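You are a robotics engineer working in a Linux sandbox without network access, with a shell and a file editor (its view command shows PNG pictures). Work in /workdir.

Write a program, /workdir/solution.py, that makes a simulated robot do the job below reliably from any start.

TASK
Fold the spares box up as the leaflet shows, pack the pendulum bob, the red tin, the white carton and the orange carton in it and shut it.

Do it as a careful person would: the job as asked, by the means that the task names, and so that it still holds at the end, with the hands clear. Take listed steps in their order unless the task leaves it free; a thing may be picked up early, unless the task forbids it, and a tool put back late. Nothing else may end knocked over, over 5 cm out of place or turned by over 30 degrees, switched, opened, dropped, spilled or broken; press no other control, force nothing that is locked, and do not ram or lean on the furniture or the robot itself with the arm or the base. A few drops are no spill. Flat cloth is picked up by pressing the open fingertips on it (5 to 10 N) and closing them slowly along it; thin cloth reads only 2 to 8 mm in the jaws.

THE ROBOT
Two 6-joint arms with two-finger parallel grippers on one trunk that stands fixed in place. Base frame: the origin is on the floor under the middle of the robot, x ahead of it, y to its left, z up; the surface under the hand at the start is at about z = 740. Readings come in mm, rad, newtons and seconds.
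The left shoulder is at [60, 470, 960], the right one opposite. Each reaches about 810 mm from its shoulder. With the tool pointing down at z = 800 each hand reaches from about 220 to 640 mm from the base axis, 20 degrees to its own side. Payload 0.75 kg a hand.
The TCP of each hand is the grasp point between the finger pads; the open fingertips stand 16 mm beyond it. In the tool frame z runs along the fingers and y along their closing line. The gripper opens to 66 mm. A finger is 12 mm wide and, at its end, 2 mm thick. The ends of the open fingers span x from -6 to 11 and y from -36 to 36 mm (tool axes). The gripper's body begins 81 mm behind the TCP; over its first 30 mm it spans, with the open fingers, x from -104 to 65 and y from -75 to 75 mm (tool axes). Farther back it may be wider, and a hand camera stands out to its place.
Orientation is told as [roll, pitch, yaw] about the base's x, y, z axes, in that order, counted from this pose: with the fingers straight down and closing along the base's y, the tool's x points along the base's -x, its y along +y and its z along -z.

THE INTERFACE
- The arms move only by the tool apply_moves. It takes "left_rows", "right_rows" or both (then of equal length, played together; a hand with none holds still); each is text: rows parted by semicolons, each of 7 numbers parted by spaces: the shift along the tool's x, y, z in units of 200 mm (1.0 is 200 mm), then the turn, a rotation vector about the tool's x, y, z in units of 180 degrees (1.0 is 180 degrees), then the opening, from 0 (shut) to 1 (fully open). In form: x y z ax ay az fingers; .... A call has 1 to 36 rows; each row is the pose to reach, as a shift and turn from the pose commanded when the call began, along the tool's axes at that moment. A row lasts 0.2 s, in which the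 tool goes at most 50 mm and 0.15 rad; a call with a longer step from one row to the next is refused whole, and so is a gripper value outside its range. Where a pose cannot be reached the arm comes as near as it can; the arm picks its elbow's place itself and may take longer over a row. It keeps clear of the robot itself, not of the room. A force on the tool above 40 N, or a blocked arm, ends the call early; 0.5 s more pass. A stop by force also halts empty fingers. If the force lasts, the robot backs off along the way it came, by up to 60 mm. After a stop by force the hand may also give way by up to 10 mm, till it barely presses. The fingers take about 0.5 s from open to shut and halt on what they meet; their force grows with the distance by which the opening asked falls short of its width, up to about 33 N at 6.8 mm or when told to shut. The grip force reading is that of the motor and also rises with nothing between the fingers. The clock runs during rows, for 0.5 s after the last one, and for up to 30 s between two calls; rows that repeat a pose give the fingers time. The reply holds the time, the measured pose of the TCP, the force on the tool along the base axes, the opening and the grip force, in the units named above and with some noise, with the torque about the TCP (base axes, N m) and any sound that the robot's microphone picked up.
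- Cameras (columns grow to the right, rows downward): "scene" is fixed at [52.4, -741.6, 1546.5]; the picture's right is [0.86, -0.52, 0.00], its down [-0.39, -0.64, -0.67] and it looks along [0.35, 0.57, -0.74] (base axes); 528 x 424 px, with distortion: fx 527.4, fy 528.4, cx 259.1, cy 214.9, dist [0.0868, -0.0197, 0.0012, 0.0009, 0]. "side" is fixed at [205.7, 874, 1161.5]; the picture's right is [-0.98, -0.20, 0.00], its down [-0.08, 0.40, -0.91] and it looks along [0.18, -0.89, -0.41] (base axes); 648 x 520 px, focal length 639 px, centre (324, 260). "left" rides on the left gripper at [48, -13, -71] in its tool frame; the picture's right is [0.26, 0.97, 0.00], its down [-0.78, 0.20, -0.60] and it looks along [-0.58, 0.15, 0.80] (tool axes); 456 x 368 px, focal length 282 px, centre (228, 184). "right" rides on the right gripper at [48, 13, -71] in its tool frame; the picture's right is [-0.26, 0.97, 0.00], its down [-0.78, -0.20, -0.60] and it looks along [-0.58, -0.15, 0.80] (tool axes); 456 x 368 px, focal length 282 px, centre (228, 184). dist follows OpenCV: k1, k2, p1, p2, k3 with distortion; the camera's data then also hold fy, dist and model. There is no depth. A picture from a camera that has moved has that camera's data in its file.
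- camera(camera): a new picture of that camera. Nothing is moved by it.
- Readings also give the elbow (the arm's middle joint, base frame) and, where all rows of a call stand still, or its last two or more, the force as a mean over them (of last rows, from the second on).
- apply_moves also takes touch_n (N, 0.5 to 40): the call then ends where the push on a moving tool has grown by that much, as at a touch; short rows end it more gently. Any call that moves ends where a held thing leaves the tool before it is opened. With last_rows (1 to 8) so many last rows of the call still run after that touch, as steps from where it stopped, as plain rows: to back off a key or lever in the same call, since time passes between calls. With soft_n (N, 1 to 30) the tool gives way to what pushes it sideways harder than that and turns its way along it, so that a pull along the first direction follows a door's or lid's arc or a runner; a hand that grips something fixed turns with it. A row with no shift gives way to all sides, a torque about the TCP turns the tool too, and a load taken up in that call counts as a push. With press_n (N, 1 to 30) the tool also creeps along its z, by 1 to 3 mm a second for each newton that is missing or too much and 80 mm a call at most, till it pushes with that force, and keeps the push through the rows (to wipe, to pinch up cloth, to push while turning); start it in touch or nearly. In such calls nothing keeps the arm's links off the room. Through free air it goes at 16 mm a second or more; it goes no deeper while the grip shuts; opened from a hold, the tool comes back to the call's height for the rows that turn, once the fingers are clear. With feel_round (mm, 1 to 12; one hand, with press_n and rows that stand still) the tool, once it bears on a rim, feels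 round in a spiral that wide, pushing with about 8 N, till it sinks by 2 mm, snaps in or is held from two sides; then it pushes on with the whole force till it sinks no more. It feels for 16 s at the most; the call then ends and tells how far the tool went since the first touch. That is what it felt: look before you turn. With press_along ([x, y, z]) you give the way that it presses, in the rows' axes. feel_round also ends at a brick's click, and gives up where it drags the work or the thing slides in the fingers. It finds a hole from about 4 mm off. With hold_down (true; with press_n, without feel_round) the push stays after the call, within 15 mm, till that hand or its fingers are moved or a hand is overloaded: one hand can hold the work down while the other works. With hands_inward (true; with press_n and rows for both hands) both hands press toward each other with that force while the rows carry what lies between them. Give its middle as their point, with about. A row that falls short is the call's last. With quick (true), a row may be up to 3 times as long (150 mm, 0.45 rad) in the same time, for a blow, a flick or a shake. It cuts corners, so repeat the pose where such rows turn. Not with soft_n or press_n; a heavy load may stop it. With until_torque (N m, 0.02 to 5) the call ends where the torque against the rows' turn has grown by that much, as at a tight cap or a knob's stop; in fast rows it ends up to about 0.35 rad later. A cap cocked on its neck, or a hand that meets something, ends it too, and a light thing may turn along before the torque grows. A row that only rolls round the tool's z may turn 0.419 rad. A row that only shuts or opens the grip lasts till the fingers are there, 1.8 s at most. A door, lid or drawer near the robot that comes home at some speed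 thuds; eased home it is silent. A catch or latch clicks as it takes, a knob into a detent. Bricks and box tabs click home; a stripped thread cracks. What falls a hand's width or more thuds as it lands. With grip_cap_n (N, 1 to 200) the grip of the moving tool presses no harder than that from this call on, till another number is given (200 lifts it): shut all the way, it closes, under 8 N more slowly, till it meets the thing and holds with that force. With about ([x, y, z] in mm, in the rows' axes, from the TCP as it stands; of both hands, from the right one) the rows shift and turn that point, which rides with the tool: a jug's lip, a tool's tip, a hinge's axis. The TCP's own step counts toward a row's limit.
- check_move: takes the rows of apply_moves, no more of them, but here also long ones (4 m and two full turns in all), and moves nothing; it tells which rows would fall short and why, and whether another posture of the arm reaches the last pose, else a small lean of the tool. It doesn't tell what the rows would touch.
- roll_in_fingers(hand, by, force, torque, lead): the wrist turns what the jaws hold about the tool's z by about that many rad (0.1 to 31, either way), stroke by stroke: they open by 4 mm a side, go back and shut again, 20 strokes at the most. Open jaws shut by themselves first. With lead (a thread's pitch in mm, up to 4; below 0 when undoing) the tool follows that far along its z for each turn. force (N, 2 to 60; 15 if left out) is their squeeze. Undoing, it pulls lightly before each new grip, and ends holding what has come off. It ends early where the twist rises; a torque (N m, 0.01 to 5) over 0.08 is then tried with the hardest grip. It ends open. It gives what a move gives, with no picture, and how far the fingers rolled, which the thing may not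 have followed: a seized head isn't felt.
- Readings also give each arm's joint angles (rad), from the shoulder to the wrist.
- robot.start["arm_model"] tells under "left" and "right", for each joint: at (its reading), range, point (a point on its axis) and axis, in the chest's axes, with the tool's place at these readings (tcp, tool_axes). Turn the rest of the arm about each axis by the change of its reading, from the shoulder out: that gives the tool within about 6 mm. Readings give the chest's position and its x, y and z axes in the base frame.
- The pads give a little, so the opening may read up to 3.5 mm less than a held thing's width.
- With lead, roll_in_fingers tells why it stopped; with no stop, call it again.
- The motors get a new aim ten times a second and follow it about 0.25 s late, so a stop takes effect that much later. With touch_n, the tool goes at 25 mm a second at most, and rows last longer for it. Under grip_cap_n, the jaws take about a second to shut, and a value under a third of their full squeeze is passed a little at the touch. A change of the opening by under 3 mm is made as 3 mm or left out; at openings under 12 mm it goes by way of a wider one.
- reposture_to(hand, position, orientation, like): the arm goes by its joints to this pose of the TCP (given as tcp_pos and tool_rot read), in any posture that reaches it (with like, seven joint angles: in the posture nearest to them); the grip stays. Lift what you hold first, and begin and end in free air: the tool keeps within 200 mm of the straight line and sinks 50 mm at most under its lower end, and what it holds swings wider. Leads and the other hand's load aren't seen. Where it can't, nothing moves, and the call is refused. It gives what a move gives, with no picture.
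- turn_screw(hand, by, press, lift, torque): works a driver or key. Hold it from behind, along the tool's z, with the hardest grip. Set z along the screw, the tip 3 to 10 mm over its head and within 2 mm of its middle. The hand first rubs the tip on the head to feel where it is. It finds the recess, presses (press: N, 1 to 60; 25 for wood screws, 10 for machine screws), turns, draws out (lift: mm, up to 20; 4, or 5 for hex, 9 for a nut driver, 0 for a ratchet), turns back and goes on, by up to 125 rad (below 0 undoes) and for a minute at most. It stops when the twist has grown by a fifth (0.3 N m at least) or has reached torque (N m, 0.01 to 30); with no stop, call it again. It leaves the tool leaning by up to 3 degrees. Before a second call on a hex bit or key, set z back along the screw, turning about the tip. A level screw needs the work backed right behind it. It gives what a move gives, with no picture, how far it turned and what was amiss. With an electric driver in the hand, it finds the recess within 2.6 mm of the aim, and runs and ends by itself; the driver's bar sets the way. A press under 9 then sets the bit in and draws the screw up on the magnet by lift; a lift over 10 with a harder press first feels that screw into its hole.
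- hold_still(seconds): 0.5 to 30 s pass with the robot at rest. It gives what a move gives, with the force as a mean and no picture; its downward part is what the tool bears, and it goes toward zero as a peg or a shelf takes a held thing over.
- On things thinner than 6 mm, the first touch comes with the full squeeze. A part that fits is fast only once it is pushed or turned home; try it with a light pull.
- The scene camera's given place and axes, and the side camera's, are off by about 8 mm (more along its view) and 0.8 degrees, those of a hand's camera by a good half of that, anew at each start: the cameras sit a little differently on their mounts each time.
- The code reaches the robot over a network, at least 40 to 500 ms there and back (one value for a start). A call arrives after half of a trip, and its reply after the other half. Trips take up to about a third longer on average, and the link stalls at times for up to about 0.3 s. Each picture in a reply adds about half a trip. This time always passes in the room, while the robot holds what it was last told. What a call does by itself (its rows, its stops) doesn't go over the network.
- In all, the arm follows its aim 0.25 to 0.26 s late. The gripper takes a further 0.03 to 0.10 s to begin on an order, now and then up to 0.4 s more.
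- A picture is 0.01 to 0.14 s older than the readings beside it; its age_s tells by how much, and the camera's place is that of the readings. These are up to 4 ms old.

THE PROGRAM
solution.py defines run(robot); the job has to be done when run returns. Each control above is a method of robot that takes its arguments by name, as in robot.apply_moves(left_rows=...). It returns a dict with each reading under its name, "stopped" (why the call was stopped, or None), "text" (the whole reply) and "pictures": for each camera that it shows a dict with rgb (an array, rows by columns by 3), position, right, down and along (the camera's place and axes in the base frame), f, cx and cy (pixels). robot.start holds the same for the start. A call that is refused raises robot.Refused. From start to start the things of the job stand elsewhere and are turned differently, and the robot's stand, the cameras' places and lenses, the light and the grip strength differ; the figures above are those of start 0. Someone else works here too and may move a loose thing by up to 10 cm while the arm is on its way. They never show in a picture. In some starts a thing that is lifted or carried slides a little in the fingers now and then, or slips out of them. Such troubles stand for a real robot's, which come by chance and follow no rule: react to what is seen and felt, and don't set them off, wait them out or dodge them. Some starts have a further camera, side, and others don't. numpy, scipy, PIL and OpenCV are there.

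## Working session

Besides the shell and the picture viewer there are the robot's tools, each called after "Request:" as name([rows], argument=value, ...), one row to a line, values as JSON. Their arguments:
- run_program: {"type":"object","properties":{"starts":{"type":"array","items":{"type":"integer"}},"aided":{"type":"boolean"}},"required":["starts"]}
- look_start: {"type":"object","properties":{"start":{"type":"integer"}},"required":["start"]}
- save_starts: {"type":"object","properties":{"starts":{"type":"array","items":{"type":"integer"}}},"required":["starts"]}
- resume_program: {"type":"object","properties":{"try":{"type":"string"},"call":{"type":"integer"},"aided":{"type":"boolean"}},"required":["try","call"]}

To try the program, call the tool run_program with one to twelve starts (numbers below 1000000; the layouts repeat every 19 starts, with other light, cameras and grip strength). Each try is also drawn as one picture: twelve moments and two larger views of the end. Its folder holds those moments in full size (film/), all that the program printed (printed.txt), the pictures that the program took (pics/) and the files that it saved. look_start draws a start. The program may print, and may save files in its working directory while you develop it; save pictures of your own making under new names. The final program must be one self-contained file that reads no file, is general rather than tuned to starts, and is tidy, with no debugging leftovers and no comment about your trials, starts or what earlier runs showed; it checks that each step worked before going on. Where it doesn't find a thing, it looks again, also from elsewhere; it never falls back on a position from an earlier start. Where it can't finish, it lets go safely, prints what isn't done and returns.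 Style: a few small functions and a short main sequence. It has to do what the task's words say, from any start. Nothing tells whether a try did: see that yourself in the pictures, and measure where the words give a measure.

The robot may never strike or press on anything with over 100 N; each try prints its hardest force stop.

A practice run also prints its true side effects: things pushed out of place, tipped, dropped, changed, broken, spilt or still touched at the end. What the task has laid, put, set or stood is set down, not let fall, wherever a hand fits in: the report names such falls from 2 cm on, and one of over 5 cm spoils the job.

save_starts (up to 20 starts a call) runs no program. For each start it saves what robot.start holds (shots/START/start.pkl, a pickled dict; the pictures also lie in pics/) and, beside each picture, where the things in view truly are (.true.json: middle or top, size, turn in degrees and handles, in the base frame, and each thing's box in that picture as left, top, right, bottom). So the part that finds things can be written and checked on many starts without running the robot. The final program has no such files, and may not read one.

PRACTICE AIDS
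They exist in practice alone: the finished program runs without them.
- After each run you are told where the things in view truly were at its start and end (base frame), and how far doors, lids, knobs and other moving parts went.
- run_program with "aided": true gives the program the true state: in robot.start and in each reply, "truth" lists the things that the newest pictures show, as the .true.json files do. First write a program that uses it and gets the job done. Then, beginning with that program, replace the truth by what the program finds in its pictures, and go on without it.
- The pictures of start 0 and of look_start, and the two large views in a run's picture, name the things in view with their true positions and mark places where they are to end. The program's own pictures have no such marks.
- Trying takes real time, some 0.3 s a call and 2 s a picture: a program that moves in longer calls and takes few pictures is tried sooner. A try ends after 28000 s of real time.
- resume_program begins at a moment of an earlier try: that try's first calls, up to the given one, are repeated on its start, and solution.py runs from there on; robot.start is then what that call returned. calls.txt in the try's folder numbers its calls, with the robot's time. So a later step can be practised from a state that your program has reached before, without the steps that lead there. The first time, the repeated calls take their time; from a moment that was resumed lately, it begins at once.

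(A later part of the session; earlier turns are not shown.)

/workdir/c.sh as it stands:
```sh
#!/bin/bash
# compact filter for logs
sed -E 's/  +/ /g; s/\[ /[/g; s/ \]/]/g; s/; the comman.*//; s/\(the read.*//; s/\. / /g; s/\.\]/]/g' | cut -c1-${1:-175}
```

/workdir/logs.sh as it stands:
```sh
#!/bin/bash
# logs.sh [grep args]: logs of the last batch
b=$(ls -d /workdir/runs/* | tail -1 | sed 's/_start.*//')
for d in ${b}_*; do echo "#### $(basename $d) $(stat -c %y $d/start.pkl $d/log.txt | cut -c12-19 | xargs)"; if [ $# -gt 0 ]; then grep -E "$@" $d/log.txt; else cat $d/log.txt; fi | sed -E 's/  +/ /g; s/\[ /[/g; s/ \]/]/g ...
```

```bash
cd /workdir && cat src/carry.py src/main.py src/lid.py
```

```text
from look import *

EVERYWHERE = (vec(190, -330, 0), vec(780, 620, 0))
SURVEY = [("left", (440, 90)), ("left", (390, 400)), ("right", (560, -90))]
PARKING = (vec(305, 250, 0), vec(520, 600, 0))
MIDDLE = (vec(305, 20, 0), vec(520, 250, 0))
CELLS = {"orange carton": (-32, -46), "white carton": (42, -36), "pendulum bob": (-33, 25), "red tin": (34, 35)}
Grasp = namedtuple("Grasp", "arm thing R width cost")


def survey(job, places=SURVEY):
    """What lies on the table."""
    views = []
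    for side, place in places:
        views += job.look(getattr(job.rig, side), vec(*place, TABLE), [(-40, -3, 0), (40, -3, 0)], 380)
    return Scene(views, job.box)


def locate(job, name, scene):
    """Where a thing lies; if it is not in the scene, add views from elsewhere."""
    for place in product((330, 560), (150, -150, 420)):
        thing = scene.find(name, *EVERYWHERE)
        if thing:
            return thing
        arm = job.left if place[1] > 0 else job.right
        scene = Scene(scene.views + job.look(arm, vec(*place, TABLE), [(-60, 0, 0), (0, 0, 0), (60, 0, 0)]), job.box)
    thing = scene.find(name, *EVERYWHERE, 0.08)
    if not thing:
        raise Stuck(f"the {name} is not to be found")
    return thing


def look_closely(job, arm, thing):
    scene = Scene(job.look(arm, thing.place, [(-45, 0, 0), (45, 0, 0)], 250), job.box)
    return scene.find(thing.name, thing.place - 130, thing.place + 130, 0.05)


class Room:
    """How far each place on the table is from anything other than the thing to be moved."""

    def __init__(self, scene, box, thing):
        self.points = grid(*EVERYWHERE, 4, TABLE)
        taken = np.uint8(~(scene.solid(self.points, (12,)) < 0.4))
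        kind, local = KINDS[thing.name], (self.points - thing.place) @ turn(Z, thing.yaw)
        taken[(abs(local[..., 0]) < kind.length / 2 + 14) & (abs(local[..., 1]) < kind.width / 2 + 9)] = 0
        self.to_things = 4 * cv2.distanceTransform(1 - taken, cv2.DIST_L2, 5)
        for outline in box.outlines():
            cv2.fillPoly(taken, [np.int32((outline - EVERYWHERE[0])[:, :2] / 4)], 1)
        self.to_any = 4 * cv2.distanceTransform(1 - taken, cv2.DIST_L2, 5)

    def crowding(self, spot):
        """By how many mm the fingertips and the hand's low parts come too near to things."""
        body = put(spot.T, HULL[4:])
        tips = [tip_of(spot.T, spot.grip, finger) for finger in (1, -1)]
        points = np.vstack([tips, body[body[:, 2] < TABLE + 58]])
        free = np.nan_to_num(sample(self.to_things, (points[None, :, :2] - EVERYWHERE[0][:2]) / 4)[0], nan=99)
        return np.maximum(np.where(np.arange(len(points)) < 2, 12, 25) - free, 0).sum()

    def places(self, low, high):
        """Free places between two corners, the ones near the first corner first."""
        points, free = self.points[::5, ::5].reshape(-1, 3), self.to_any[::5, ::5].ravel()
        good = (free > 48) & np.all((points[:, :2] > low[:2]) & (points[:, :2] < high[:2]), 1)
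        cost = np.linalg.norm((points - low)[:, :2] * (1, 0.5), axis=1) + 6 * np.maximum(66 - free, 0)
        return points[good][np.argsort(cost[good])]


def at_thing(place, R, opening, lift=0):
    """The Spot that has the fingertips astride a thing."""
    return hand(place + Z * (4.5 + lift) + 4.5 * R[:, 2] * (1, 1, 0), R, min(opening / GAP, 1))


def grasps(arm, thing, room, slants=(0, 10, 20, 30, 38, 45), square=False):
    """The ways in which an arm can take a thing, the best first."""
    kind = KINDS[thing.name]
    if kind.length > kind.width:
        ways = [(90 + skew, kind.width, abs(skew)) for skew in ((0,) if square else (0, -14, 14, -28, 28))]
        ways += [] if square or kind.length > GAP - 5 else [(0, kind.length, 45)]
    else:
        ways = [(angle, kind.width, ((angle - 90) / 12) ** 2 * ("bob" in thing.name)) for angle in (range(30, 151, 15) if "bob" in thing.name else range(0, 180, 15))]
    found = []
    for (angle, width, cost), slant, flip, side in product(ways, slants, (1, -1), (1, -1)):
        closing = turn(Z, thing.yaw + angle) @ X
        R = aimed(flip * closing, lean(side * np.cross(Z, closing), slant))
        spot = at_thing(thing.place, R, width + 20)
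        cost += slant + 3 * room.crowding(spot) + 2 * max(abs(heading(-R[:, 0] @ turn(Z, heading(arm.out_to(thing.place))))) / 20 - 3, 0)
        found.append(Grasp(arm, thing, R, width, cost))
    for grasp in sorted(found, key=lambda grasp: grasp.cost):
        if arm.reaches(*[at_thing(thing.place + unit(arm.out_to(thing.place)) * 8, grasp.R, GAP, lift) for lift in (0, 70)]):
            yield grasp


def holds(grasp):
    return abs(grasp.arm.width - grasp.width + 1) < 5.5 and grasp.arm.read("grasp_force") > 3


def carry(grasp, place, yaw, height):
    """Take a thing, carry it at a height, turn it by yaw and set it down at a place; false if it was missed or lost."""
    arm, start, wide = grasp.arm, grasp.thing.place, grasp.width + 20
    arm.travel(at_thing(start, grasp.R, wide, 70))
    arm.move(*[at_thing(start, grasp.R, wide)] * 2, *[at_thing(start, grasp.R, 0)] * 4, step=14)
    note("grasp", arm)
    here, R = start, grasp.R
    if holds(grasp):
        arm.move(at_thing(start, R, 0, height), step=20, free=True)
    if holds(grasp):
        here, R = place, turn(Z, yaw) @ R
        arm.travel(at_thing(place, R, 0, height), over=0)
    done = holds(grasp)
    if done:
        arm.move(*[at_thing(place, R, 0, 0.5)] * 2, step=10)
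        done = holds(grasp)
        note("set", arm)
    loose = Spot(arm.pose, min((grasp.width + 9) / GAP, 1))
    arm.move(loose, loose, loose, at_thing(here, R, loose.grip * GAP, 80), step=20, free=True)
    return done


def set_aside(job, scene, thing):
    """Carry a thing to the left hand's side of the table, or nearer to it if that hand cannot take it upright."""
    room = Room(scene, job.box, thing)
    best = [next(grasps(arm, thing, room), None) for arm in (job.left, job.right)]
    if not any(best):
        raise Stuck(f"the {thing.name} is out of reach")
    arm = min(filter(None, best), key=lambda grasp: grasp.cost + 25 * (grasp.arm is job.right)).arm
    thing = look_closely(job, arm, thing)
    for grasp in grasps(arm, thing, room) if thing else ():
        upright = arm is job.left and grasp.R[2, 2] < -0.9
        for place in room.places(*(PARKING if upright else MIDDLE)):
            yaw = heading(arm.out_to(place) @ turn(Z, heading(arm.out_to(thing.place))))
            down = at_thing(place, turn(Z, yaw) @ grasp.R, grasp.width + 9)
            if room.crowding(down) == 0 and arm.reaches(down, raised(down, TABLE + 100)):
                note("aside", grasp, place)
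                return carry(grasp, place, yaw, 58)


def clear_table(job):
    """Bring the things to be packed out of the way of the folding."""
    for _ in range(14):
        scene = survey(job)
        things = [locate(job, name, scene) for name in KINDS]
        astray = [thing for thing in things if thing.place[1] < PARKING[0][1] - 15 or thing.place[0] > PARKING[1][0] + 15]
        if not astray:
            return
        set_aside(job, scene, min(astray, key=lambda thing: np.linalg.norm(job.left.out_to(thing.place))))
    raise Stuck("the things could not be set aside")


def put_in(job, scene, thing):
    """Carry a thing to its cell in the box."""
    arm, room = job.left, Room(scene, job.box, thing)
    thing = look_closely(job, arm, thing)
    place = job.box.at(*CELLS[thing.name], CARD) if thing else None
    for grasp in grasps(arm, thing, room, (0, 8, 16), square=True) if thing else ():
        for yaw in heading(job.box.along(1, 0, 0)) - heading(grasp.R[:, 1]) + vec(0, 180):
            down = at_thing(place, turn(Z, yaw) @ grasp.R, grasp.width + 9)
            if arm.strain(down, raised(down, TABLE + 105), down._replace(T=frame(unit(arm.out_to(place)) * 8) @ down.T)) < 2.4:
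                note("pack", grasp, place)
                return carry(grasp, place, yaw, 68)
    return False


def packed(job):
    """The names of the things that lie in the box."""
    scene = Scene(job.look(job.left, job.box.at(0, 0, 20), [(-50, 8, 0), (0, 15, 0), (50, 8, 0)], 280), job.box)
    found = [scene.find(name, job.box.at(0, 0, 0) - 110, job.box.at(0, 0, 0) + 110, 0.15) for name in KINDS]
    return [thing.name for thing in found if thing and abs(put(inv(job.box.T), thing.place)[:2]).max() < 70]


def pack(job):
    inside = []
    for _ in range(10):
        missing = [name for name in CELLS if name not in inside]
        if not missing:
            return
        scene = survey(job, SURVEY[:2])
        thing = locate(job, missing[0], scene)
        job.see(job.left, 0)
        if not put_in(job, scene, thing) and thing.place[1] < PARKING[0][1] - 15:
            set_aside(job, scene, thing)
        inside = packed(job)
    raise Stuck("not everything could be packed")
from lid import *


def fold_sides(job):
    job.see(job.right, -30)
    place_box(job, FAR_SIDE)
    calibrate_arms(job)
    fold_side(job, "left side", FAR_SIDE, 146)
    fold_side(job, "right side", NEAR_SIDE, 139)


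def fold_all_ears(job):
    place_box(job, BACK_EARS)
    fold_ears(job, "back", job.right, Pin(job.left, job.box, 60, 40), -70)
    lift_inner_wall(job)
    place_box(job, FRONT)
    fold_ears(job, "front", job.left, Pin(job.right, job.box, -35, 30), 90)


STEPS = [find_blank, clear_table, fold_sides, fold_all_ears, fold_front, raise_lid, fold_tabs, pack, shut]


def let_go(rig):
    for arm in (rig.left, rig.right):
        loose = Spot(arm.pose, max(arm.grip, min(arm.width / GAP + 0.2, 1)))
        arm.move(loose, loose, raised(loose, rig.headroom + 30), step=20, free=True)


def run(robot):
    job = Job(robot)
    for number, step in enumerate(STEPS):
        try:
            step(job)
        except (Stuck, robot.Refused) as reason:
            print(f"Stopped, as {reason}. Not done:", ", ".join(left.__name__.replace("_", " ") for left in STEPS[number:]))
            return let_go(job.rig)
    print("The box is folded, packed and shut.")
from fold import *


class Hold:
    """A hand that holds the box by its front wall."""

    def __init__(self, arm, box, aside):
        self.arm, self.box = arm, box
        self.R = min((aimed(flip * Y, turn(Y, -aside) @ -Z) for flip in (1, -1)), key=lambda R: arm.strain(hand(box.at(0, 83, 12), R, 0.5)))

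    def __enter__(self):
        self.arm.travel(self.spot(0.55, 85), stay=True)
        self.arm.move(self.spot(0.55), self.spot(0.55), *[self.spot(0)] * 4, step=16)
        note("hold", self.arm)
        if not 5 < self.arm.width < 14:
            self.__exit__()
            raise Stuck("the front wall could not be gripped")
        return self

    def __exit__(self, *_):
        self.arm.move(self.spot(0), *[self.spot(0.55)] * 3, self.spot(0.55, 85), step=20, free=True)
        self.arm.rest()

    def spot(self, grip=0, lift=0, tilt=0, press=0):
        """The hand's Spot, with the box tilted about its back edge."""
        spot = hand(self.box.at(0, 83, 12 + lift), self.box.T[:3, :3] @ self.R, grip, 0, -Z * press)
        return spot._replace(T=frame(Z * tilt / 20) @ about(self.box.at(0, -86.5, 0), turn(self.box.along(1, 0, 0), tilt)) @ spot.T)

    def drag(self, place):
        self.box = Box(frame((*place, TABLE)), self.box.angles)
        self.arm.move(self.spot(), self.spot(press=8), step=10)
        return self.box.T


def raise_lid(job):
    """Tip the box onto its back and forward again, which leaves the back wall and the lid raised."""
    for _ in range(3):
        place_box(job, FRONT)
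        with Hold(job.right, job.box, 10) as hold:
            job.right.move(*[hold.spot(tilt=tilt) for tilt in range(14, 85, 14)], spin=4)
            note("tipped", job.right)
            job.right.move(*[hold.spot(tilt=tilt) for tilt in range(70, -1, -14)], spin=5)
            job.know(job.box.bent({"back wall": 27, "lid": 10}))
        job.see(job.right, -120, {"back wall": (0, 27, 48), "lid": (0, 10, 32)})
        if job.box.angles["back wall"] + job.box.angles["lid"] > 28:
            return
    raise Stuck("the lid could not be raised")


def twist_tab(arm, box, name, point, aslant, goal, rise):
    """Grip a wing or the flap at a point and twist it far round, so that it springs back square; the lid is let rise meanwhile."""
    start = box.angles[name]

    def spot(bend, width, back=0, lift=0):
        up = rise * max(bend, 0) / goal
        T = box.bent({name: bend, "back wall": box.angles["back wall"] + up, "lid": box.angles["lid"] + 0.7 * up}).frames()[name]
        pointing = T[:3, :3] @ turn(Z, slant) @ Y
        return hand(put(T, (*point, CARD / 2)) - back * pointing + Z * lift, aimed(flip * T[:3, 2], pointing), width / GAP)
    for slant, flip in product(aslant * vec(1, 0.7, 0.4, 0), (1, -1)):
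        way = [spot(bend, 0) for bend in np.linspace(start, goal, 24)]
        if arm.reaches(spot(start, 40, 40, 40), spot(start, 40, 40), *way):
            break
    arm.travel(spot(start, 40, 40, 40), spot(start, 40, 40))
    arm.move(spot(start, 40), *[spot(start, 0)] * 4, step=14)
    note("grip", arm)
    end = start
    if 0.8 < arm.width < 6:
        arm.move(*way, spin=7.5)
        note("twisted", arm)
        arm.rig.robot.hold_still(seconds=30)
        end = 0.55 * goal - 3
        arm.move(*[spot(bend, 0) for bend in np.linspace(goal - 7, end, 10)], spin=7.5)
    arm.move(*[spot(end, 26)] * 2, spin=7.5)
    arm.move(spot(end, 26, 50), free=True)


TABS = {"left lid wing": ((365, -55), (114, -268), 15, 165, 23), "right lid wing": ((385, -55), (-114, -268), -20, 165, 0),
        "lid flap": ((372, -55), (20, -324), -25, 142, -1.7)}


def fold_tabs(job):
    """Fold the lid's wings and flap, and draw the box to where it is packed."""
    lid = {"back wall": (0, 24, 48), "lid": (0, 13, 32)}
    with Hold(job.left, job.box, 20) as hold:
        for name, (place, point, aslant, goal, rise) in TABS.items():
            square = 0.55 * goal
            job.know(Box(hold.drag(place), job.box.angles))
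            job.see(job.right, -200)
            for _ in range(3):
                if job.box.angles[name] < square - 12:
                    twist_tab(job.right, job.box, name, point, aslant, goal, rise)
                    job.see(job.right, -200, {name: (-10, square, 110), **lid})
            if job.box.angles[name] < square - 12:
                raise Stuck(f"the {name} is not folded")
        job.right.rest()
        job.know(Box(hold.drag(PACKING), job.box.angles))
    job.see(job.left, 0)


class Lid:
    """Spots at which the right hand pushes the lid and the left one steadies the box or tucks the flap in."""

    def __init__(self, job):
        self.box, self.u, self.v = job.box, job.box.along(1, 0, 0), job.box.along(0, 1, 0)
        self.flip = min((1, -1), key=lambda flip: job.left.strain(hand(self.box.at(0, 84, 48), aimed(flip * self.v, lean(-self.v, 45)), 0)))

    def push(self, wall, lid, along, pitch, force=0, clear=0):
        """Two fingertips on the lid's back, so far along it, with the back wall and the lid at these angles."""
        T = self.box.bent({"back wall": wall, "lid": lid}).frames()["lid"]
        R = max((aimed(flip * self.u, lean(self.v, 90 - pitch)) for flip in (1, -1)), key=lambda axes: axes[2, 0])
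        return hand(put(T, (0, -135.7 - along, -4 - clear)), R, 0.3, 0, T[:3, 2] * force)

    def steady(self, back=0, push=(0, 0)):
        """The fingers astride the front wall's outer edge."""
        R = aimed(self.flip * self.v, turn(Z, 15) @ lean(-self.v, 45))
        return hand(self.box.at(0, 83.5, 47.5) - back * R[:, 2], R, 11 / GAP, 0, self.box.along(0, *push))

    def tuck(self, lid, flap, force=0, clear=0):
        """A fingertip on the flap's face."""
        T = self.box.bent({"back wall": 90, "lid": lid, "lid flap": flap}).frames()["lid flap"]
        return hand(put(T, (0, -322.7, -clear)), aimed(self.flip * self.v, lean(-self.v, 36)), 0, -self.flip, -self.v * force)


def shut_lid(job):
    """Push the back wall up, then the lid over, steering the flap inside the front wall."""
    left, right, lid = job.left, job.right, Lid(job)
    wall, top = job.box.angles["back wall"], job.box.angles["lid"]
    left.travel(lid.steady(60), stay=True)
    left.move(lid.steady(10), lid.steady(), lid.steady(0, (0, -6)), lid.steady(0, (-2, -10)), step=10)
    note("steady", left)
    under = lid.push(wall, top, 135, 20, clear=12)
    right.travel(under._replace(T=frame(-70 * lid.v + 15 * Z) @ under.T))
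    right.move(under, step=14)
    for way in PUSHES:
        right.move(lid.push(*way), step=8)
        note(f"push {way[:3]}", right)
    left.move(lid.steady(), lid.steady(18), step=10)
    job.rig.move({right: [lid.push(90, 68, 92, 60, 3)], left: [lid.tuck(68, 80, 0, 20)]}, step=4)
    left.move(lid.tuck(68, 80), lid.tuck(68, 108, 4), step=4)
    note("tuck", left)
    job.rig.move({right: [lid.push(90, angle, 92, 60, 4) for angle in (71, 74, 77, 80)], left: [lid.tuck(angle, 108, 4) for angle in (71, 74, 77, 80)]},
                 step=4)
    note("tucked", left)
    left.move(lid.tuck(78, 90, 0, 30), raised(lid.tuck(78, 90, 0, 60), TABLE + 130), step=8, free=True)
    right.move(lid.push(90, 86, 92, 60, 5), lid.push(90, 90, 92, 60, 5), lid.push(90, 90, 92, 60, 10), step=4)
    note("pressed", right)
    right.move(lid.push(90, 90, 92, 60), lid.push(90, 90, 92, 60, 0, 10), step=4)
    right.move(lid.push(90, 90, 92, 60, 0, 90), free=True)


PUSHES = [(40, 20, 132, 24, 1), (52, 30, 115, 30, 1), (55, 38, 70, 35, 1), (58, 36, 10, 36, 2), (75, 28, 3, 38, 4), (90, 25, 3, 42, 5), (90, 35, 25, 45, 5),
          (90, 48, 45, 50, 5), (90, 58, 55, 55, 4), (90, 58, 75, 58, 3), (90, 60, 95, 60, 3), (90, 62, 92, 60, 3)]


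def shut(job):
    job.see(job.right, -100)
    shut_lid(job)
    job.left.rest()
    job.see(job.right, 0, {"back wall": (40, 88, 88), "lid": (31, 91, 91)})
    job.right.rest()
    if job.box.angles["back wall"] + job.box.angles["lid"] < 165:
        raise Stuck("the lid is not shut")
```

```bash
cd /workdir && cat src/fold.py
```

```text
from carry import *

LIFTS = {"inner wall": (0, 142.3, 47.2), "left side": (86.5, -30, 49.5), "right side": (-86.5, -30, 49.5)}
WIDEST = GAP + 1.6
SKEW = -3
FAR_SIDE, NEAR_SIDE, BACK_EARS, FRONT, ROLLING, PACKING = (362, -170), (382, -170), (368, -172), (368, -100), (368, -22), (368, 45)


def slide(job, goal, place, opening):
    """Press two fingertips on a place of the box and slide it to a goal."""
    arm, box = job.right, job.box

    def spot(T, lift=0, push=np.zeros(3)):
        R = T[:3, :3] @ aimed(flip * Y, lean(X, slant))
        return hand(put(T, (*place, CARD + 1 + lift)), R, opening / GAP, 0, push)
    for slant, flip in product((12, 24, 36), (1, -1)):
        if arm.strain(spot(box.T, 80), spot(box.T), spot(goal), spot(goal, 80)) < 2.5:
            break
    arm.travel(spot(box.T, 80))
    arm.move(spot(box.T, 10), spot(box.T), spot(box.T, 0, -13 * Z), step=20)
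    on_box, aim, onward = put(inv(box.T), arm.tip()), box.T, goal
    for _ in range(3):
        short = (put(goal, on_box) - arm.tip()) * (1, 1, 0)
        if aim is not box.T:
            if np.linalg.norm(short) < 4:
                break
            onward = frame(short * min(1, 15 / np.linalg.norm(short))) @ aim
        pull = 5 * short / max(np.linalg.norm(short), 5)
        arm.move(*[spot(blend(aim, onward, t), 0, pull - 13 * Z) for t in np.linspace(0.1, 1, 10)], step=10, spin=3)
        aim = onward
    aim = frame((arm.tip() - put(goal, on_box)) * (1, 1, 0)) @ goal
    arm.move(spot(aim, 0, -13 * Z), spot(aim), spot(aim, 12), spot(aim, 80), step=20, free=True)
    job.know(Box(aim, box.angles))


def place_box(job, place):
    """Slide the box to a working place and square it; a big turn is made by the far back ear, while that lies flat."""
    for attempt in range(6):
        askew = SKEW - heading(job.box.along(1, 0, 0))
        if np.linalg.norm(job.box.T[:2, 3] - place) < 12 and abs(askew) < 4 + attempt:
            return
        by_ear = abs(askew) > 8 and job.box.angles["left side"] < 3
        slide(job, frame((*place, TABLE), turn(Z, SKEW)), *(((111, -112), 42) if by_ear else ((0, -10), 60)))
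        job.see(job.right, -30)
    if np.linalg.norm(job.box.T[:2, 3] - place) > 20 or abs(askew) > 10:
        raise Stuck("the box could not be slid into reach")


class Straddle:
    """A hand astride a crease: the heel finger pins the flat card inside it, the other one works the panel outside."""

    def __init__(self, arm, box, name):
        *place, self.length = LIFTS[name]
        out = np.cross(Z, PANELS[name].axis)
        self.arm, self.name, self.out = arm, name, box.along(*out)
        self.H = box.T @ frame((*place, 0), np.column_stack([out, np.cross(Z, out), Z]))
        strains = {}
        for self.heel in (1, -1):
            strains[self.heel] = arm.strain(self.spot(10, -4, 60), self.spot(10, 25, 60))
        self.heel = min(strains, key=strains.get)

    def axes(self, tilt):
        return aimed(-self.heel * self.out, lean(self.out, tilt))

    def spot(self, inside, tilt, width, squeeze=0, height=CARD, press=0, pull=0):
        push = -Z * press * np.interp(tilt, (20, 45), (1, 0.7)) - self.out * pull
        spot = hand(put(self.H, (-inside, 0, height)), self.axes(tilt), max(width - 1.6, 0) / GAP, self.heel, push)
        return spot._replace(grip=max(spot.grip - squeeze / GAP, 0))

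    def edge(self, inside, angle):
        """How far the panel's edge is from the heel, and at what tilt."""
        c, s = cos_sin(angle)
        x, z = inside + self.length * c + 1.5 * s, self.length * s - 1.5 * c - 1.5
        return np.hypot(x, z), np.arctan2(z, x) / DEG


def pinch_up(fingers, last, pin=None):
    """Pinch a flat panel between its edge and the heel, which creeps on to last mm inside the crease, and roll the hand over the heel."""
    arm, length, spot = fingers.arm, fingers.length, fingers.spot
    first, press = min(WIDEST - length - 4, 16), 18
    wide, (pull, firm) = first + length + 4, (10, 14) if pin else (2, 11.5)

    def go(*way, **options):
        return pin.bear(arm, way, **options) if pin else arm.move(*way, **options)
    arm.travel(spot(first, -4, wide, height=75))
    arm.move(spot(first, -4, wide, height=12), spot(first, -4, wide), spot(first, -4, wide, press=14), step=14)
    go(*[spot(first + (last - first) * t, 1.5 * t - 4, wide + (length + last - wide) * t, 4 * t, press=press, pull=pull * t / 2) for t in np.linspace(0.2, 1, 5)])
    for angle in (0, 2, 6, 11, 17, 23, 29, 35, 40, 45):
        tighter = arm.read("grasp_force") < firm and arm.width + 1.6 > length + 1.5
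        press = max(min(press, press + 30 - np.linalg.norm(arm.read("wrist_force"))), 12)
        width, tilt = fingers.edge(last, angle)
        calm = go(spot(last, max(tilt, -2.5), width, press=press, pull=pull)._replace(grip=arm.grip - tighter * 3.1 / GAP))
        if not calm or angle > 5 and arm.read("grasp_force") < 1.5:
            break
    note(f"rolled {angle} {press:.0f}", arm)
    free = spot(last + 4, tilt, WIDEST, height=9)
    go(*[spot(last, tilt, arm.width + 1.6, height=height)._replace(grip=arm.grip) for height in (CARD, 6)], free, free, step=8)
    arm.move(free._replace(T=frame(Z * 55) @ free.T @ frame(-Z * 25)), free=True)


class Pin:
    """A hand that pins the base with its fingertips, leaning back out of the other one's way."""

    def __init__(self, arm, box, v, slant):
        back = box.along(0, 1 if arm.side == "left" else -1, 0)
        R = aimed(np.cross(Z, back), lean(-back, slant))
        self.arm, self.at = arm, box.at(0, v, CARD + 5 * np.sin(slant * DEG))
        self.R = max((R, R @ turn(Z, 180)), key=lambda axes: axes[2, 0])

    def __enter__(self):
        self.arm.travel(self.lifted(95), stay=True)
        self.arm.move(self.lifted(10), self.lifted(0), self.against(np.zeros(3)), step=20)
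        return self

    def __exit__(self, *_):
        self.arm.move(self.lifted(0), self.lifted(15), self.lifted(110), step=20, free=True)
        self.arm.rest()

    def lifted(self, height):
        return hand(self.at + Z * height, self.R, 0.3)

    def against(self, force):
        """The Spot that takes most of a force which the other hand puts on the blank."""
        return hand(self.at, self.R, 0.3, 0, -0.7 * force * (1, 1, 0) - Z * 16)

    def bear(self, arm, way, **options):
        """Let the other arm work along a way, and push back meanwhile."""
        return arm.rig.move({arm: way, self.arm: [self.against(spot.load[:3]) for spot in way]}, **options)


def sweep(fingers, pin, angle, goal):
    """Push a raised side far over with the outer finger and keep it there, so that it springs back upright."""
    arm, length = fingers.arm, fingers.length

    def spot(bend, clear=0, lift=0, push=1):
        c, s = cos_sin(bend)
        lever = np.interp(bend, (angle, 100), (length, length - 12))
        x, z = (length if bend < 90 else lever) * c + 1.5 * s, max(length * s - 13, 2) if bend < 90 else lever * s + 1.5 - 1.5 * c
        force = push * fingers.H[:3, :3] @ vec(-6.5 * (s if bend > 90 else 1), 0, 6.5 * min(c, 0))
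        return hand(put(fingers.H, (x + clear, 0, z + lift)), fingers.axes(0), np.interp(bend, (30, 80), (0.95, 0.5)), -fingers.heel, force)
    arm.travel(spot(angle, 7, 80, 0))
    arm.move(spot(angle, 7, 0, 0), spot(angle, 0, 0, 0), step=14)
    pin.bear(arm, [spot(bend) for bend in np.linspace(angle, goal, 21)])
    note("swept", arm)
    arm.rig.robot.hold_still(seconds=30)
    pin.bear(arm, [spot(bend, push=0) for bend in np.linspace(goal, 60, 8)])
    arm.move(spot(60, 5, 60, 0), free=True)


def fold_side(job, name, place, goal):
    """Pinch a side up until a finger gets behind it, and sweep it over."""
    ears = {name.replace("side", end): (-12, 0, 12) for end in ("front ear", "back ear")}
    for _ in range(3):
        place_box(job, place)
        with Pin(job.left, job.box, 60, 40) as pin:
            job.see(job.right, -60)
            for _ in range(4):
                if job.box.angles[name] < 15:
                    pinch_up(Straddle(job.right, job.box, name), 7, pin)
                    job.see(job.right, -60, {name: (0, 16, 36)})
            if job.box.angles[name] >= 15:
                sweep(Straddle(job.right, job.box, name), pin, job.box.angles[name], goal)
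        job.see(job.right, -20, {name: (0, 84, 108), **ears})
        if job.box.angles[name] > 74:
            return
    raise Stuck(f"the {name} is not folded up")


def twist_ear(arm, pin, box, name):
    """Take an ear loosely between the fingers and twist it round, far enough for it to spring back square."""
    u, v = np.sign(PANELS[name].outline[0])
    hinge, start = box.at(88 * u, 83.3 * v, 24), box.angles[name]

    def spot(bend, width, lift=0):
        c, s = cos_sin(bend)
        R = aimed(flip * box.along(u * c, v * s, 0), lean(arm.out_to(hinge), slant))
        return hand(hinge + box.along(-42 * u * s, 42 * v * c, lift), R, width / GAP)
    for slant, flip in product(range(0, 30, 5), (1, -1)):
        way = [spot(bend, 8) for bend in np.linspace(start, 160, 24)]
        if arm.reaches(spot(start, 48, 65), *way):
            break
    arm.travel(spot(start, 48, 65))
    arm.move(spot(start, 48), spot(start, 28), spot(start, 8), spot(start, 8), step=14)
    pin.bear(arm, way, spin=7.5)
    note("twisted", arm)
    pin.bear(arm, [spot(bend, 8) for bend in np.linspace(150, 82, 11)] + [spot(82, 24)] * 2, spin=7.5)
    arm.move(spot(82, 24, 65), free=True)


def fold_ears(job, end, arm, pin, v):
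    """Fold both ears at one end of the box in."""
    with pin:
        job.see(arm, v)
        for name in (f"left {end} ear", f"right {end} ear"):
            for _ in range(3):
                if job.box.angles[name] < 55:
                    twist_ear(arm, pin, job.box, name)
                    job.see(arm, v, {name: (-10, 78, 78)})
            if job.box.angles[name] < 55:
                raise Stuck(f"the {name} is not folded in")


def lift_inner_wall(job):
    for _ in range(6):
        if job.box.angles["inner wall"] + job.box.angles["wall top"] > 9:
            return
        place_box(job, BACK_EARS)
        pinch_up(Straddle(job.right, job.box, "inner wall"), 4)
        job.see(job.right, 60, {"inner wall": (0, 12, 32)})
    raise Stuck("the front could not be lifted")


def true_side(arm, pin, box, name):
    """Push a side that has sprung outward upright again with the shut fingers."""
    start, point = box.angles[name], (np.sign(PANELS[name].crease[0]) * 134, 45)
    out = arm.out_to(put(box.frames()[name], (*point, 0)))

    def spot(bend, clear=0, lift=0, push=0):
        T = box.bent({name: bend}).frames()[name]
        return hand(put(T, (*point, -8.5 - clear)) + R[:, 2] * 18 + Z * lift, R, 0, 0, T[:3, 2] * push)
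    for slant, toward, yaw in product(range(0, 46, 9), (out, -X), (90, 120, 60, 150, 30, 180, 0)):
        R = aimed(turn(Z, yaw) @ out, lean(toward, slant))
        way = [spot(bend, push=1.5) for bend in np.linspace(start, 94, 5)]
        if arm.reaches(spot(start, 16, 60), spot(start, 16), *way[::2], spot(78, 0, 70)):
            break
    arm.travel(spot(start, 12, 60))
    arm.move(spot(start, 12), spot(start), step=20)
    pin.bear(arm, way)
    note("trued", arm)
    pin.bear(arm, [spot(bend) for bend in np.linspace(94, 78, 5)])
    arm.move(spot(78, 2, 30), spot(78, 2, 70), free=True)


class Front:
    """A hand at the front wall, its fingers closing across it."""

    def __init__(self, arm, box, *trial):
        self.box, strains = box, {}
        for self.outer in (1, -1):
            strains[self.outer] = arm.strain(self.spot(*trial))
        self.outer = min(strains, key=strains.get)

    def spot(self, place, finger, width, slant, aside, push=(0, 0)):
        """The Spot with the outer (+1) or inner (-1) fingertip at a place, given as v and height."""
        v = self.box.along(0, 1, 0)
        R = aimed(self.outer * v, turn(v, -aside) @ lean(-v, slant))
        return hand(self.box.at(0, *place), R, max(width - 1.6, 0) / GAP, finger * self.outer, self.box.along(0, *push))


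def scoop_front(arm, pin, box):
    """Scoop the front up by its raised edge and stand it up."""
    spot = Front(arm, box, (88, 85), 1, 36, 28, 15).spot

    def rising(bend, push=1):
        c, s = cos_sin(bend)
        push *= np.interp(bend, (15, 40, 90), (6, 4, 3))
        below = np.interp(bend, (5, 45), (8, 17))
        return spot((86.5 + 102 * c - below * np.interp(bend, (60, 90), (0.5, -0.1)), max(102 * s - below, 1)), 1, 36, 28, bend / 6, (-push, 0))
    arm.travel(spot((195, 70), 1, 36, 28, 0))
    arm.move(spot((195, 10), 1, 36, 28, 0), spot((195, 1), 1, 36, 28, 0), spot((195, 1), 1, 36, 28, 0, (0, -1)), step=14)
    pin.bear(arm, [spot((185, 1), 1, 36, 28, 0, (-2, -1)), rising(5)], step=4)
    note("scoop", arm)
    pin.bear(arm, [rising(bend) for bend in (5, 5.5, 6, 7, 8, 9, 10.5, 12, *range(14, 97, 2))])
    note("up", arm)
    pin.bear(arm, [rising(bend, 0) for bend in range(90, 45, -8)])
    arm.move(spot((160, 125), 1, 36, 28, 8), free=True)


def crease_top(arm, box):
    """Take the inner wall and the wall's narrow top between the jaws, down on the table, clamp them flat and bend them over together."""
    front, start = Front(arm, box, (133, 3), -1, 5, 0, 0), box.angles["front wall"] - 2

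    def sleeve(bend, width, back=0, press=0):
        return front.spot(vec(86.5, 1.5) + 49 * vec(*cos_sin(bend)) + back * vec(*cos_sin(60)), 0, width, 30, 0, (0, -press))

    def tilted(tilt, press=0):
        return front.spot((133.5, CARD), -1, 4.6, -tilt, 0, (0, -press))._replace(grip=0)
    arm.travel(sleeve(start, 54, 70))
    arm.move(sleeve(start, 54), sleeve(start, 30), sleeve(start, 9, -1), step=14)
    note("narrow", arm)
    arm.move(*[sleeve(start * (1 - t), 9, -1, 9 * t * t) for t in np.linspace(0, 1, 10)])
    note("flat", arm)
    arm.move(*[tilted(-30, 9)] * 5)
    note("clamp", arm)
    arm.move(*[tilted(tilt, 11) for tilt in (-15, 0, 12, 24, 33)], spin=3)
    note("bent", arm)
    arm.rig.robot.hold_still(seconds=20)
    arm.move(tilted(0), front.spot((123, 15), -1, 30, 0, 0), spin=4, free=True)
    arm.move(front.spot((121, 105), -1, 30, 0, 0), free=True)


def roll_front(arm, pin, box):
    """Stand the front wall up, roll the inner wall over the ears with the inner finger and squeeze it home."""
    front = Front(arm, box, (88, 85), 1, 36, 28, 8)

    def spot(place, finger, width, slant, push=(0, 0)):
        return front.spot(place, finger, width, slant, 8, push)

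    def rolling(bend, ahead):
        c, s = cos_sin(bend)
        v, z = vec(80, 53) + 36 * vec(-s, c) + 1.5 * vec(c, s)
        slant = np.interp(bend, (90, 130), (34, 0))
        return spot((v, z - ahead), -1, (88 - v) / cos_sin(slant)[0], slant, (0, -6 * s))

    def standing(bend, push=0, back=0, lift=0):
        c, s = cos_sin(bend)
        corner = vec(86.5 + back, 1.5 + lift) + 49 * vec(c, s) + 1.5 * vec(s, -c)
        return spot(np.maximum(corner - 10 * vec(*cos_sin(max(bend, 48))), 2), 1, 64, 42, (-push, 0))
    start = max(box.angles["front wall"] - 6, 8)
    arm.travel(standing(start, 0, 24, 90))
    arm.move(standing(start, 0, 24), standing(start, 0, 8), step=14)
    pin.bear(arm, [standing(bend, np.interp(bend, (start, start + 12, 86), (0, 6, 3))) for bend in np.linspace(start, 86, 26)])
    pin.bear(arm, [spot((54, 74), -1, 49, 42, (-2, 0)), spot((48, 62), -1, 53, 38, (-2, -1))], step=4)
    note("stood", arm)
    bend, ahead = 90, 0
    for _ in range(14):
        height = put(inv(box.T), arm.tip(-front.outer))[2]
        reached = 90 + np.arcsin(np.clip((54 - height) / 36, 0, 1)) / DEG
        if height < 24:
            break
        ahead = np.clip(ahead + (3 if reached < bend - 4 else -1), 0, 14)
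        bend = reached + 12
        pin.bear(arm, [rolling(bend, ahead)], step=5, spin=3)
        note("roll", arm)
    wide = arm.width + 6
    pin.bear(arm, [spot((90, 16), 1, wide, 0), spot((90, 6), 1, wide, 0, (0, -2))], step=4)
    note("low", arm)
    pin.bear(arm, [spot((88, 6), 1, width, 0) for width in (*np.linspace(wide, 0, 12), 0, 0, 0, 0)])
    note("squeeze", arm)
    arm.move(spot((84, 7), 0, 10, 0), *[spot((80, 10), 0, 40, 0)] * 2, step=3)
    note("release", arm)
    arm.move(spot((80, 110), 0, 60, 0), free=True)


def press_home(arm, box):
    """Press on the front wall's top, which drives the tabs into their slots."""
    def spot(lift, press=0):
        return hand(box.at(0, 82, 53 + lift), R, 0.6, 0, -Z * press)
    for slant, flip in product((0, 10, 20), (1, -1)):
        R = aimed(flip * box.along(1, 0, 0), lean(box.along(0, -1, 0), slant))
        if arm.strain(spot(50), spot(-15)) < 2:
            break
    arm.travel(spot(50))
    arm.move(spot(8), spot(0, 4), spot(-2, 12), spot(-2, 20), spot(-2, 20), step=10)
    note("home", arm)
    arm.move(spot(0), spot(50), free=True)


def fold_front(job):
    """Stand the front wall up and roll the inner wall in; it stays up only once its tabs are home."""
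    left, right, job.rig.heard = job.left, job.right, ""
    for _ in range(9):
        wall, over = job.box.angles["front wall"], job.box.angles["wall top"] + job.box.angles["inner wall"]
        if wall > 82:
            for _ in range(3):
                press_home(left, job.box)
                if "click" in job.rig.heard:
                    break
            square = dict.fromkeys(["left side", "right side", "left front ear", "right front ear", "front wall"], 89.3)
            return job.know(job.box.bent({**square, "wall top": 82, "inner wall": 97}))
        if wall < 25 and over < 40:
            lift_inner_wall(job)
            place_box(job, FRONT)
            with Pin(right, job.box, -35, 30) as pin:
                job.see(left, 90)
                scoop_front(left, pin, job.box)
            job.see(left, 90, {"front wall": (0, 42, 60), "inner wall": (0, 14, 34)})
        elif over < 50:
            place_box(job, ROLLING)
            job.see(left, 90)
            crease_top(left, job.box)
            job.see(left, 90, {"front wall": (0, 20, 48), "wall top": (0, 64, 64), "inner wall": (0, 10, 32)})
        else:
            place_box(job, ROLLING)
            with Pin(right, job.box, -35, 30) as pin:
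                job.see(left, 90)
                for name in ("left side", "right side"):
                    if job.box.angles[name] < 83:
                        true_side(left, pin, job.box, name)
                        job.see(left, 90, {name: (70, 84, 94)})
                roll_front(left, pin, job.box)
            job.see(left, 60, {"front wall": (10, 89, 90), "wall top": (50, 82, 82), "inner wall": (10, 98, 98)})
    raise Stuck("the inner wall has not clicked home")
```

```bash
cd /workdir && ./logs.sh 'STUCK|DONE|Error|!!|aside|cal ' | ./c.sh 170
```

```text
#### 097_start20 04:12:42 04:34:16
41 cal 12 1.2 G [-0.4 0.6 0] -0.5
59 aside pendulum bob left [263 122] -> [310 350] lean 0 w55 cost 2
83 aside orange carton left [440 173] -> [310 450] lean 0 w45 cost 29
107 aside red tin left [514 25] -> [370 530] lean 20 w52 cost 27
181 cal 16 1.3 G [0.9 1 0] 0.0
!! 199 STOP row 1 (right hand): the held thing left the tool
!! 333 STOP row 1 (right hand): the held thing left the tool
!! 385 STOP row 3 (left hand): the held thing left the tool
!! 505 STOP row 1 (left hand): the held thing left the tool
!! 508 STOP row 2 (left hand): the held thing left the tool
!! 555 heard: click, click
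ALL DONE
#### 097_start21 04:12:03 04:36:13
41 cal 14 0.8 G [-4 -1.8 0] 0.1
59 aside pendulum bob left [302 164] -> [310 450] lean 0 w55 cost 0
83 aside red tin left [410 104] -> [410 470] lean 0 w52 cost 0
107 aside orange carton left [657 169] -> [450 50] lean 30 w60 cost 75
131 aside orange carton left [460 44] -> [390 570] lean 0 w45 cost 2
196 cal 16 1.2 G [-2.4 -2.7 0] -0.5
!! 540 STOP row 2 (left hand): the held thing left the tool
!! 588 heard: click, click
ALL DONE
#### 097_start22 04:12:22 04:33:01
41 cal 16 0.9 G [0 0.2 0] -0.2
59 aside pendulum bob left [473 142] -> [310 330] lean 0 w55 cost 0
83 aside red tin left [423 51] -> [310 450] lean 0 w52 cost 0
107 aside orange carton left [639 104] -> [450 90] lean 45 w45 cost 124
131 aside orange carton left [458 88] -> [410 430] lean 0 w45 cost 14
!! 135 STOP row 7 (left hand): the held thing left the tool
155 aside orange carton left [483 206] -> [410 430] lean 0 w45 cost 30
220 cal 16 1.2 G [-0.6 -0.1 0] -0.2
!! 256 STOP row 1 (right hand): the held thing left the tool
!! 510 STOP row 2 (left hand): the held thing left the tool
!! 563 heard: click, click
ALL DONE
#### 097_start29 04:12:02 04:31:31
41 cal 14 0.9 G [-1.1 -2.3 0] -0.5
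59 aside white carton left [356 229] -> [330 270] lean 0 w30 cost 0
83 aside orange carton left [324 71] -> [310 390] lean 0 w45 cost 37
107 aside red tin left [494 -29] -> [350 150] lean 30 w52 cost 30
131 aside red tin left [349 148] -> [410 310] lean 0 w52 cost 0
154 aside pendulum bob right [575 -168] -> [310 130] lean 20 w55 cost 20
179 aside pendulum bob left [317 127] -> [330 490] lean 0 w55 cost 0
255 cal 16 1.3 G [0.1 -2.7 0] -0.5
STUCK in fold_front 677 the inner wall has not clicked home
#### 097_start30 04:12:02 04:36:09
41 cal 15 0.8 G [4.5 0.7 0] -0.3
59 aside red tin left [334 164] -> [310 390] lean 0 w52 cost 0
83 aside pendulum bob left [338 84] -> [330 490] lean 0 w55 cost 0
107 aside orange carton left [535 -13] -> [410 30] lean 30 w60 cost 75
131 aside orange carton left [410 26] -> [430 490] lean 0 w45 cost 3
204 cal 16 0.9 G [4.2 1.1 0] 0.2
!! 532 STOP row 2 (left hand): the held thing left the tool
!! 616 heard: click, click
!! 776 STOP row 7 (left hand): the force on the tool passed its limit a (array([320., 391., 774]), array([-2., -0., 4]), [0.054, 0.538, -1.021])
!! 801 STOP row 7 (left hand): the force on the tool passed its limit a (array([320., 389., 775]), array([-4., 1., 5]), [0.044, 0.531, -0.997])
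!! 826 STOP row 8 (left hand): the force on the tool passed its limit a (array([319., 389., 774]), array([-5., -1., 6]), [0.044, 0.532, -0.997])
!! 851 STOP row 7 (left hand): the force on the tool passed its limit a (array([322., 388., 775]), array([-7., 1., 2]), [0.052, 0.527, -1.0])
ALL DONE
#### 097_start31 04:12:25 04:15:53
41 cal 16 1.1 G [4.3 4.4 0] 0.7
59 aside white carton left [455 200] -> [330 270] lean 0 w30 cost 26
83 aside red tin left [330 62] -> [330 390] lean 0 w52 cost 0
107 aside pendulum bob left [562 101] -> [510 430] lean 20 w55 cost 22
STUCK in clear_table 126 the orange carton is out of reach
#### 097_start33 04:12:24 04:21:25
41 cal 15 1.9 G [-6.1 -0.9 0] -0.7
59 aside pendulum bob left [335 100] -> [310 350] lean 0 w55 cost 0
83 aside red tin left [437 157] -> [310 450] lean 0 w52 cost 0
STUCK in clear_table 304 the things could not be set aside
#### 097_start35 04:12:24 04:33:23
41 cal 15 0.8 G [-1 -1.4 0] -0.7
59 aside orange carton left [355 99] -> [330 290] lean 0 w45 cost 0
83 aside red tin left [454 135] -> [310 410] lean 0 w52 cost 0
107 aside pendulum bob left [556 117] -> [370 490] lean 20 w55 cost 22
172 cal 16 1.4 G [-0.6 -1.3 0] -0.8
!! 252 STOP row 1 (right hand): the force on the tool passed its limit (array([275., -186., 763]), array([5., 4., 2]), [0.243, 0.887, -0.929])
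!! 473 STOP row 2 (left hand): the held thing left the tool
!! 530 heard: click, click
!! 730 STOP row 3 (right hand): the force on the tool passed its limit (array([403., -27., 826]), array([8., 6., -1]), [0.457, 0.684, 2.079])
!! 734 STOP row 6 (left hand): the held thing left the tool
ALL DONE
#### 097_start37 04:12:04 04:33:52
41 cal 15 1.1 G [-0 -1.8 0] -0.6
65 aside pendulum bob left [235 56] -> [310 290] lean 10 w55 cost 25
89 aside orange carton left [515 63] -> [330 390] lean 10 w45 cost 17
110 aside orange carton left [466 11] -> [330 390] lean 10 w45 cost 10
134 aside red tin left [617 41] -> [330 50] lean 45 w52 cost 45
158 aside red tin left [333 49] -> [310 490] lean 0 w52 cost 0
231 cal 16 1.3 G [0.6 -1.7 0] 0.1
!! 249 STOP row 1 (right hand): the held thing left the tool
!! 385 STOP row 5 (right hand): the held thing left the tool
!! 563 STOP row 2 (left hand): the held thing left the tool
!! 570 heard: click, click
STUCK in pack 744 the orange carton is not to be found
```

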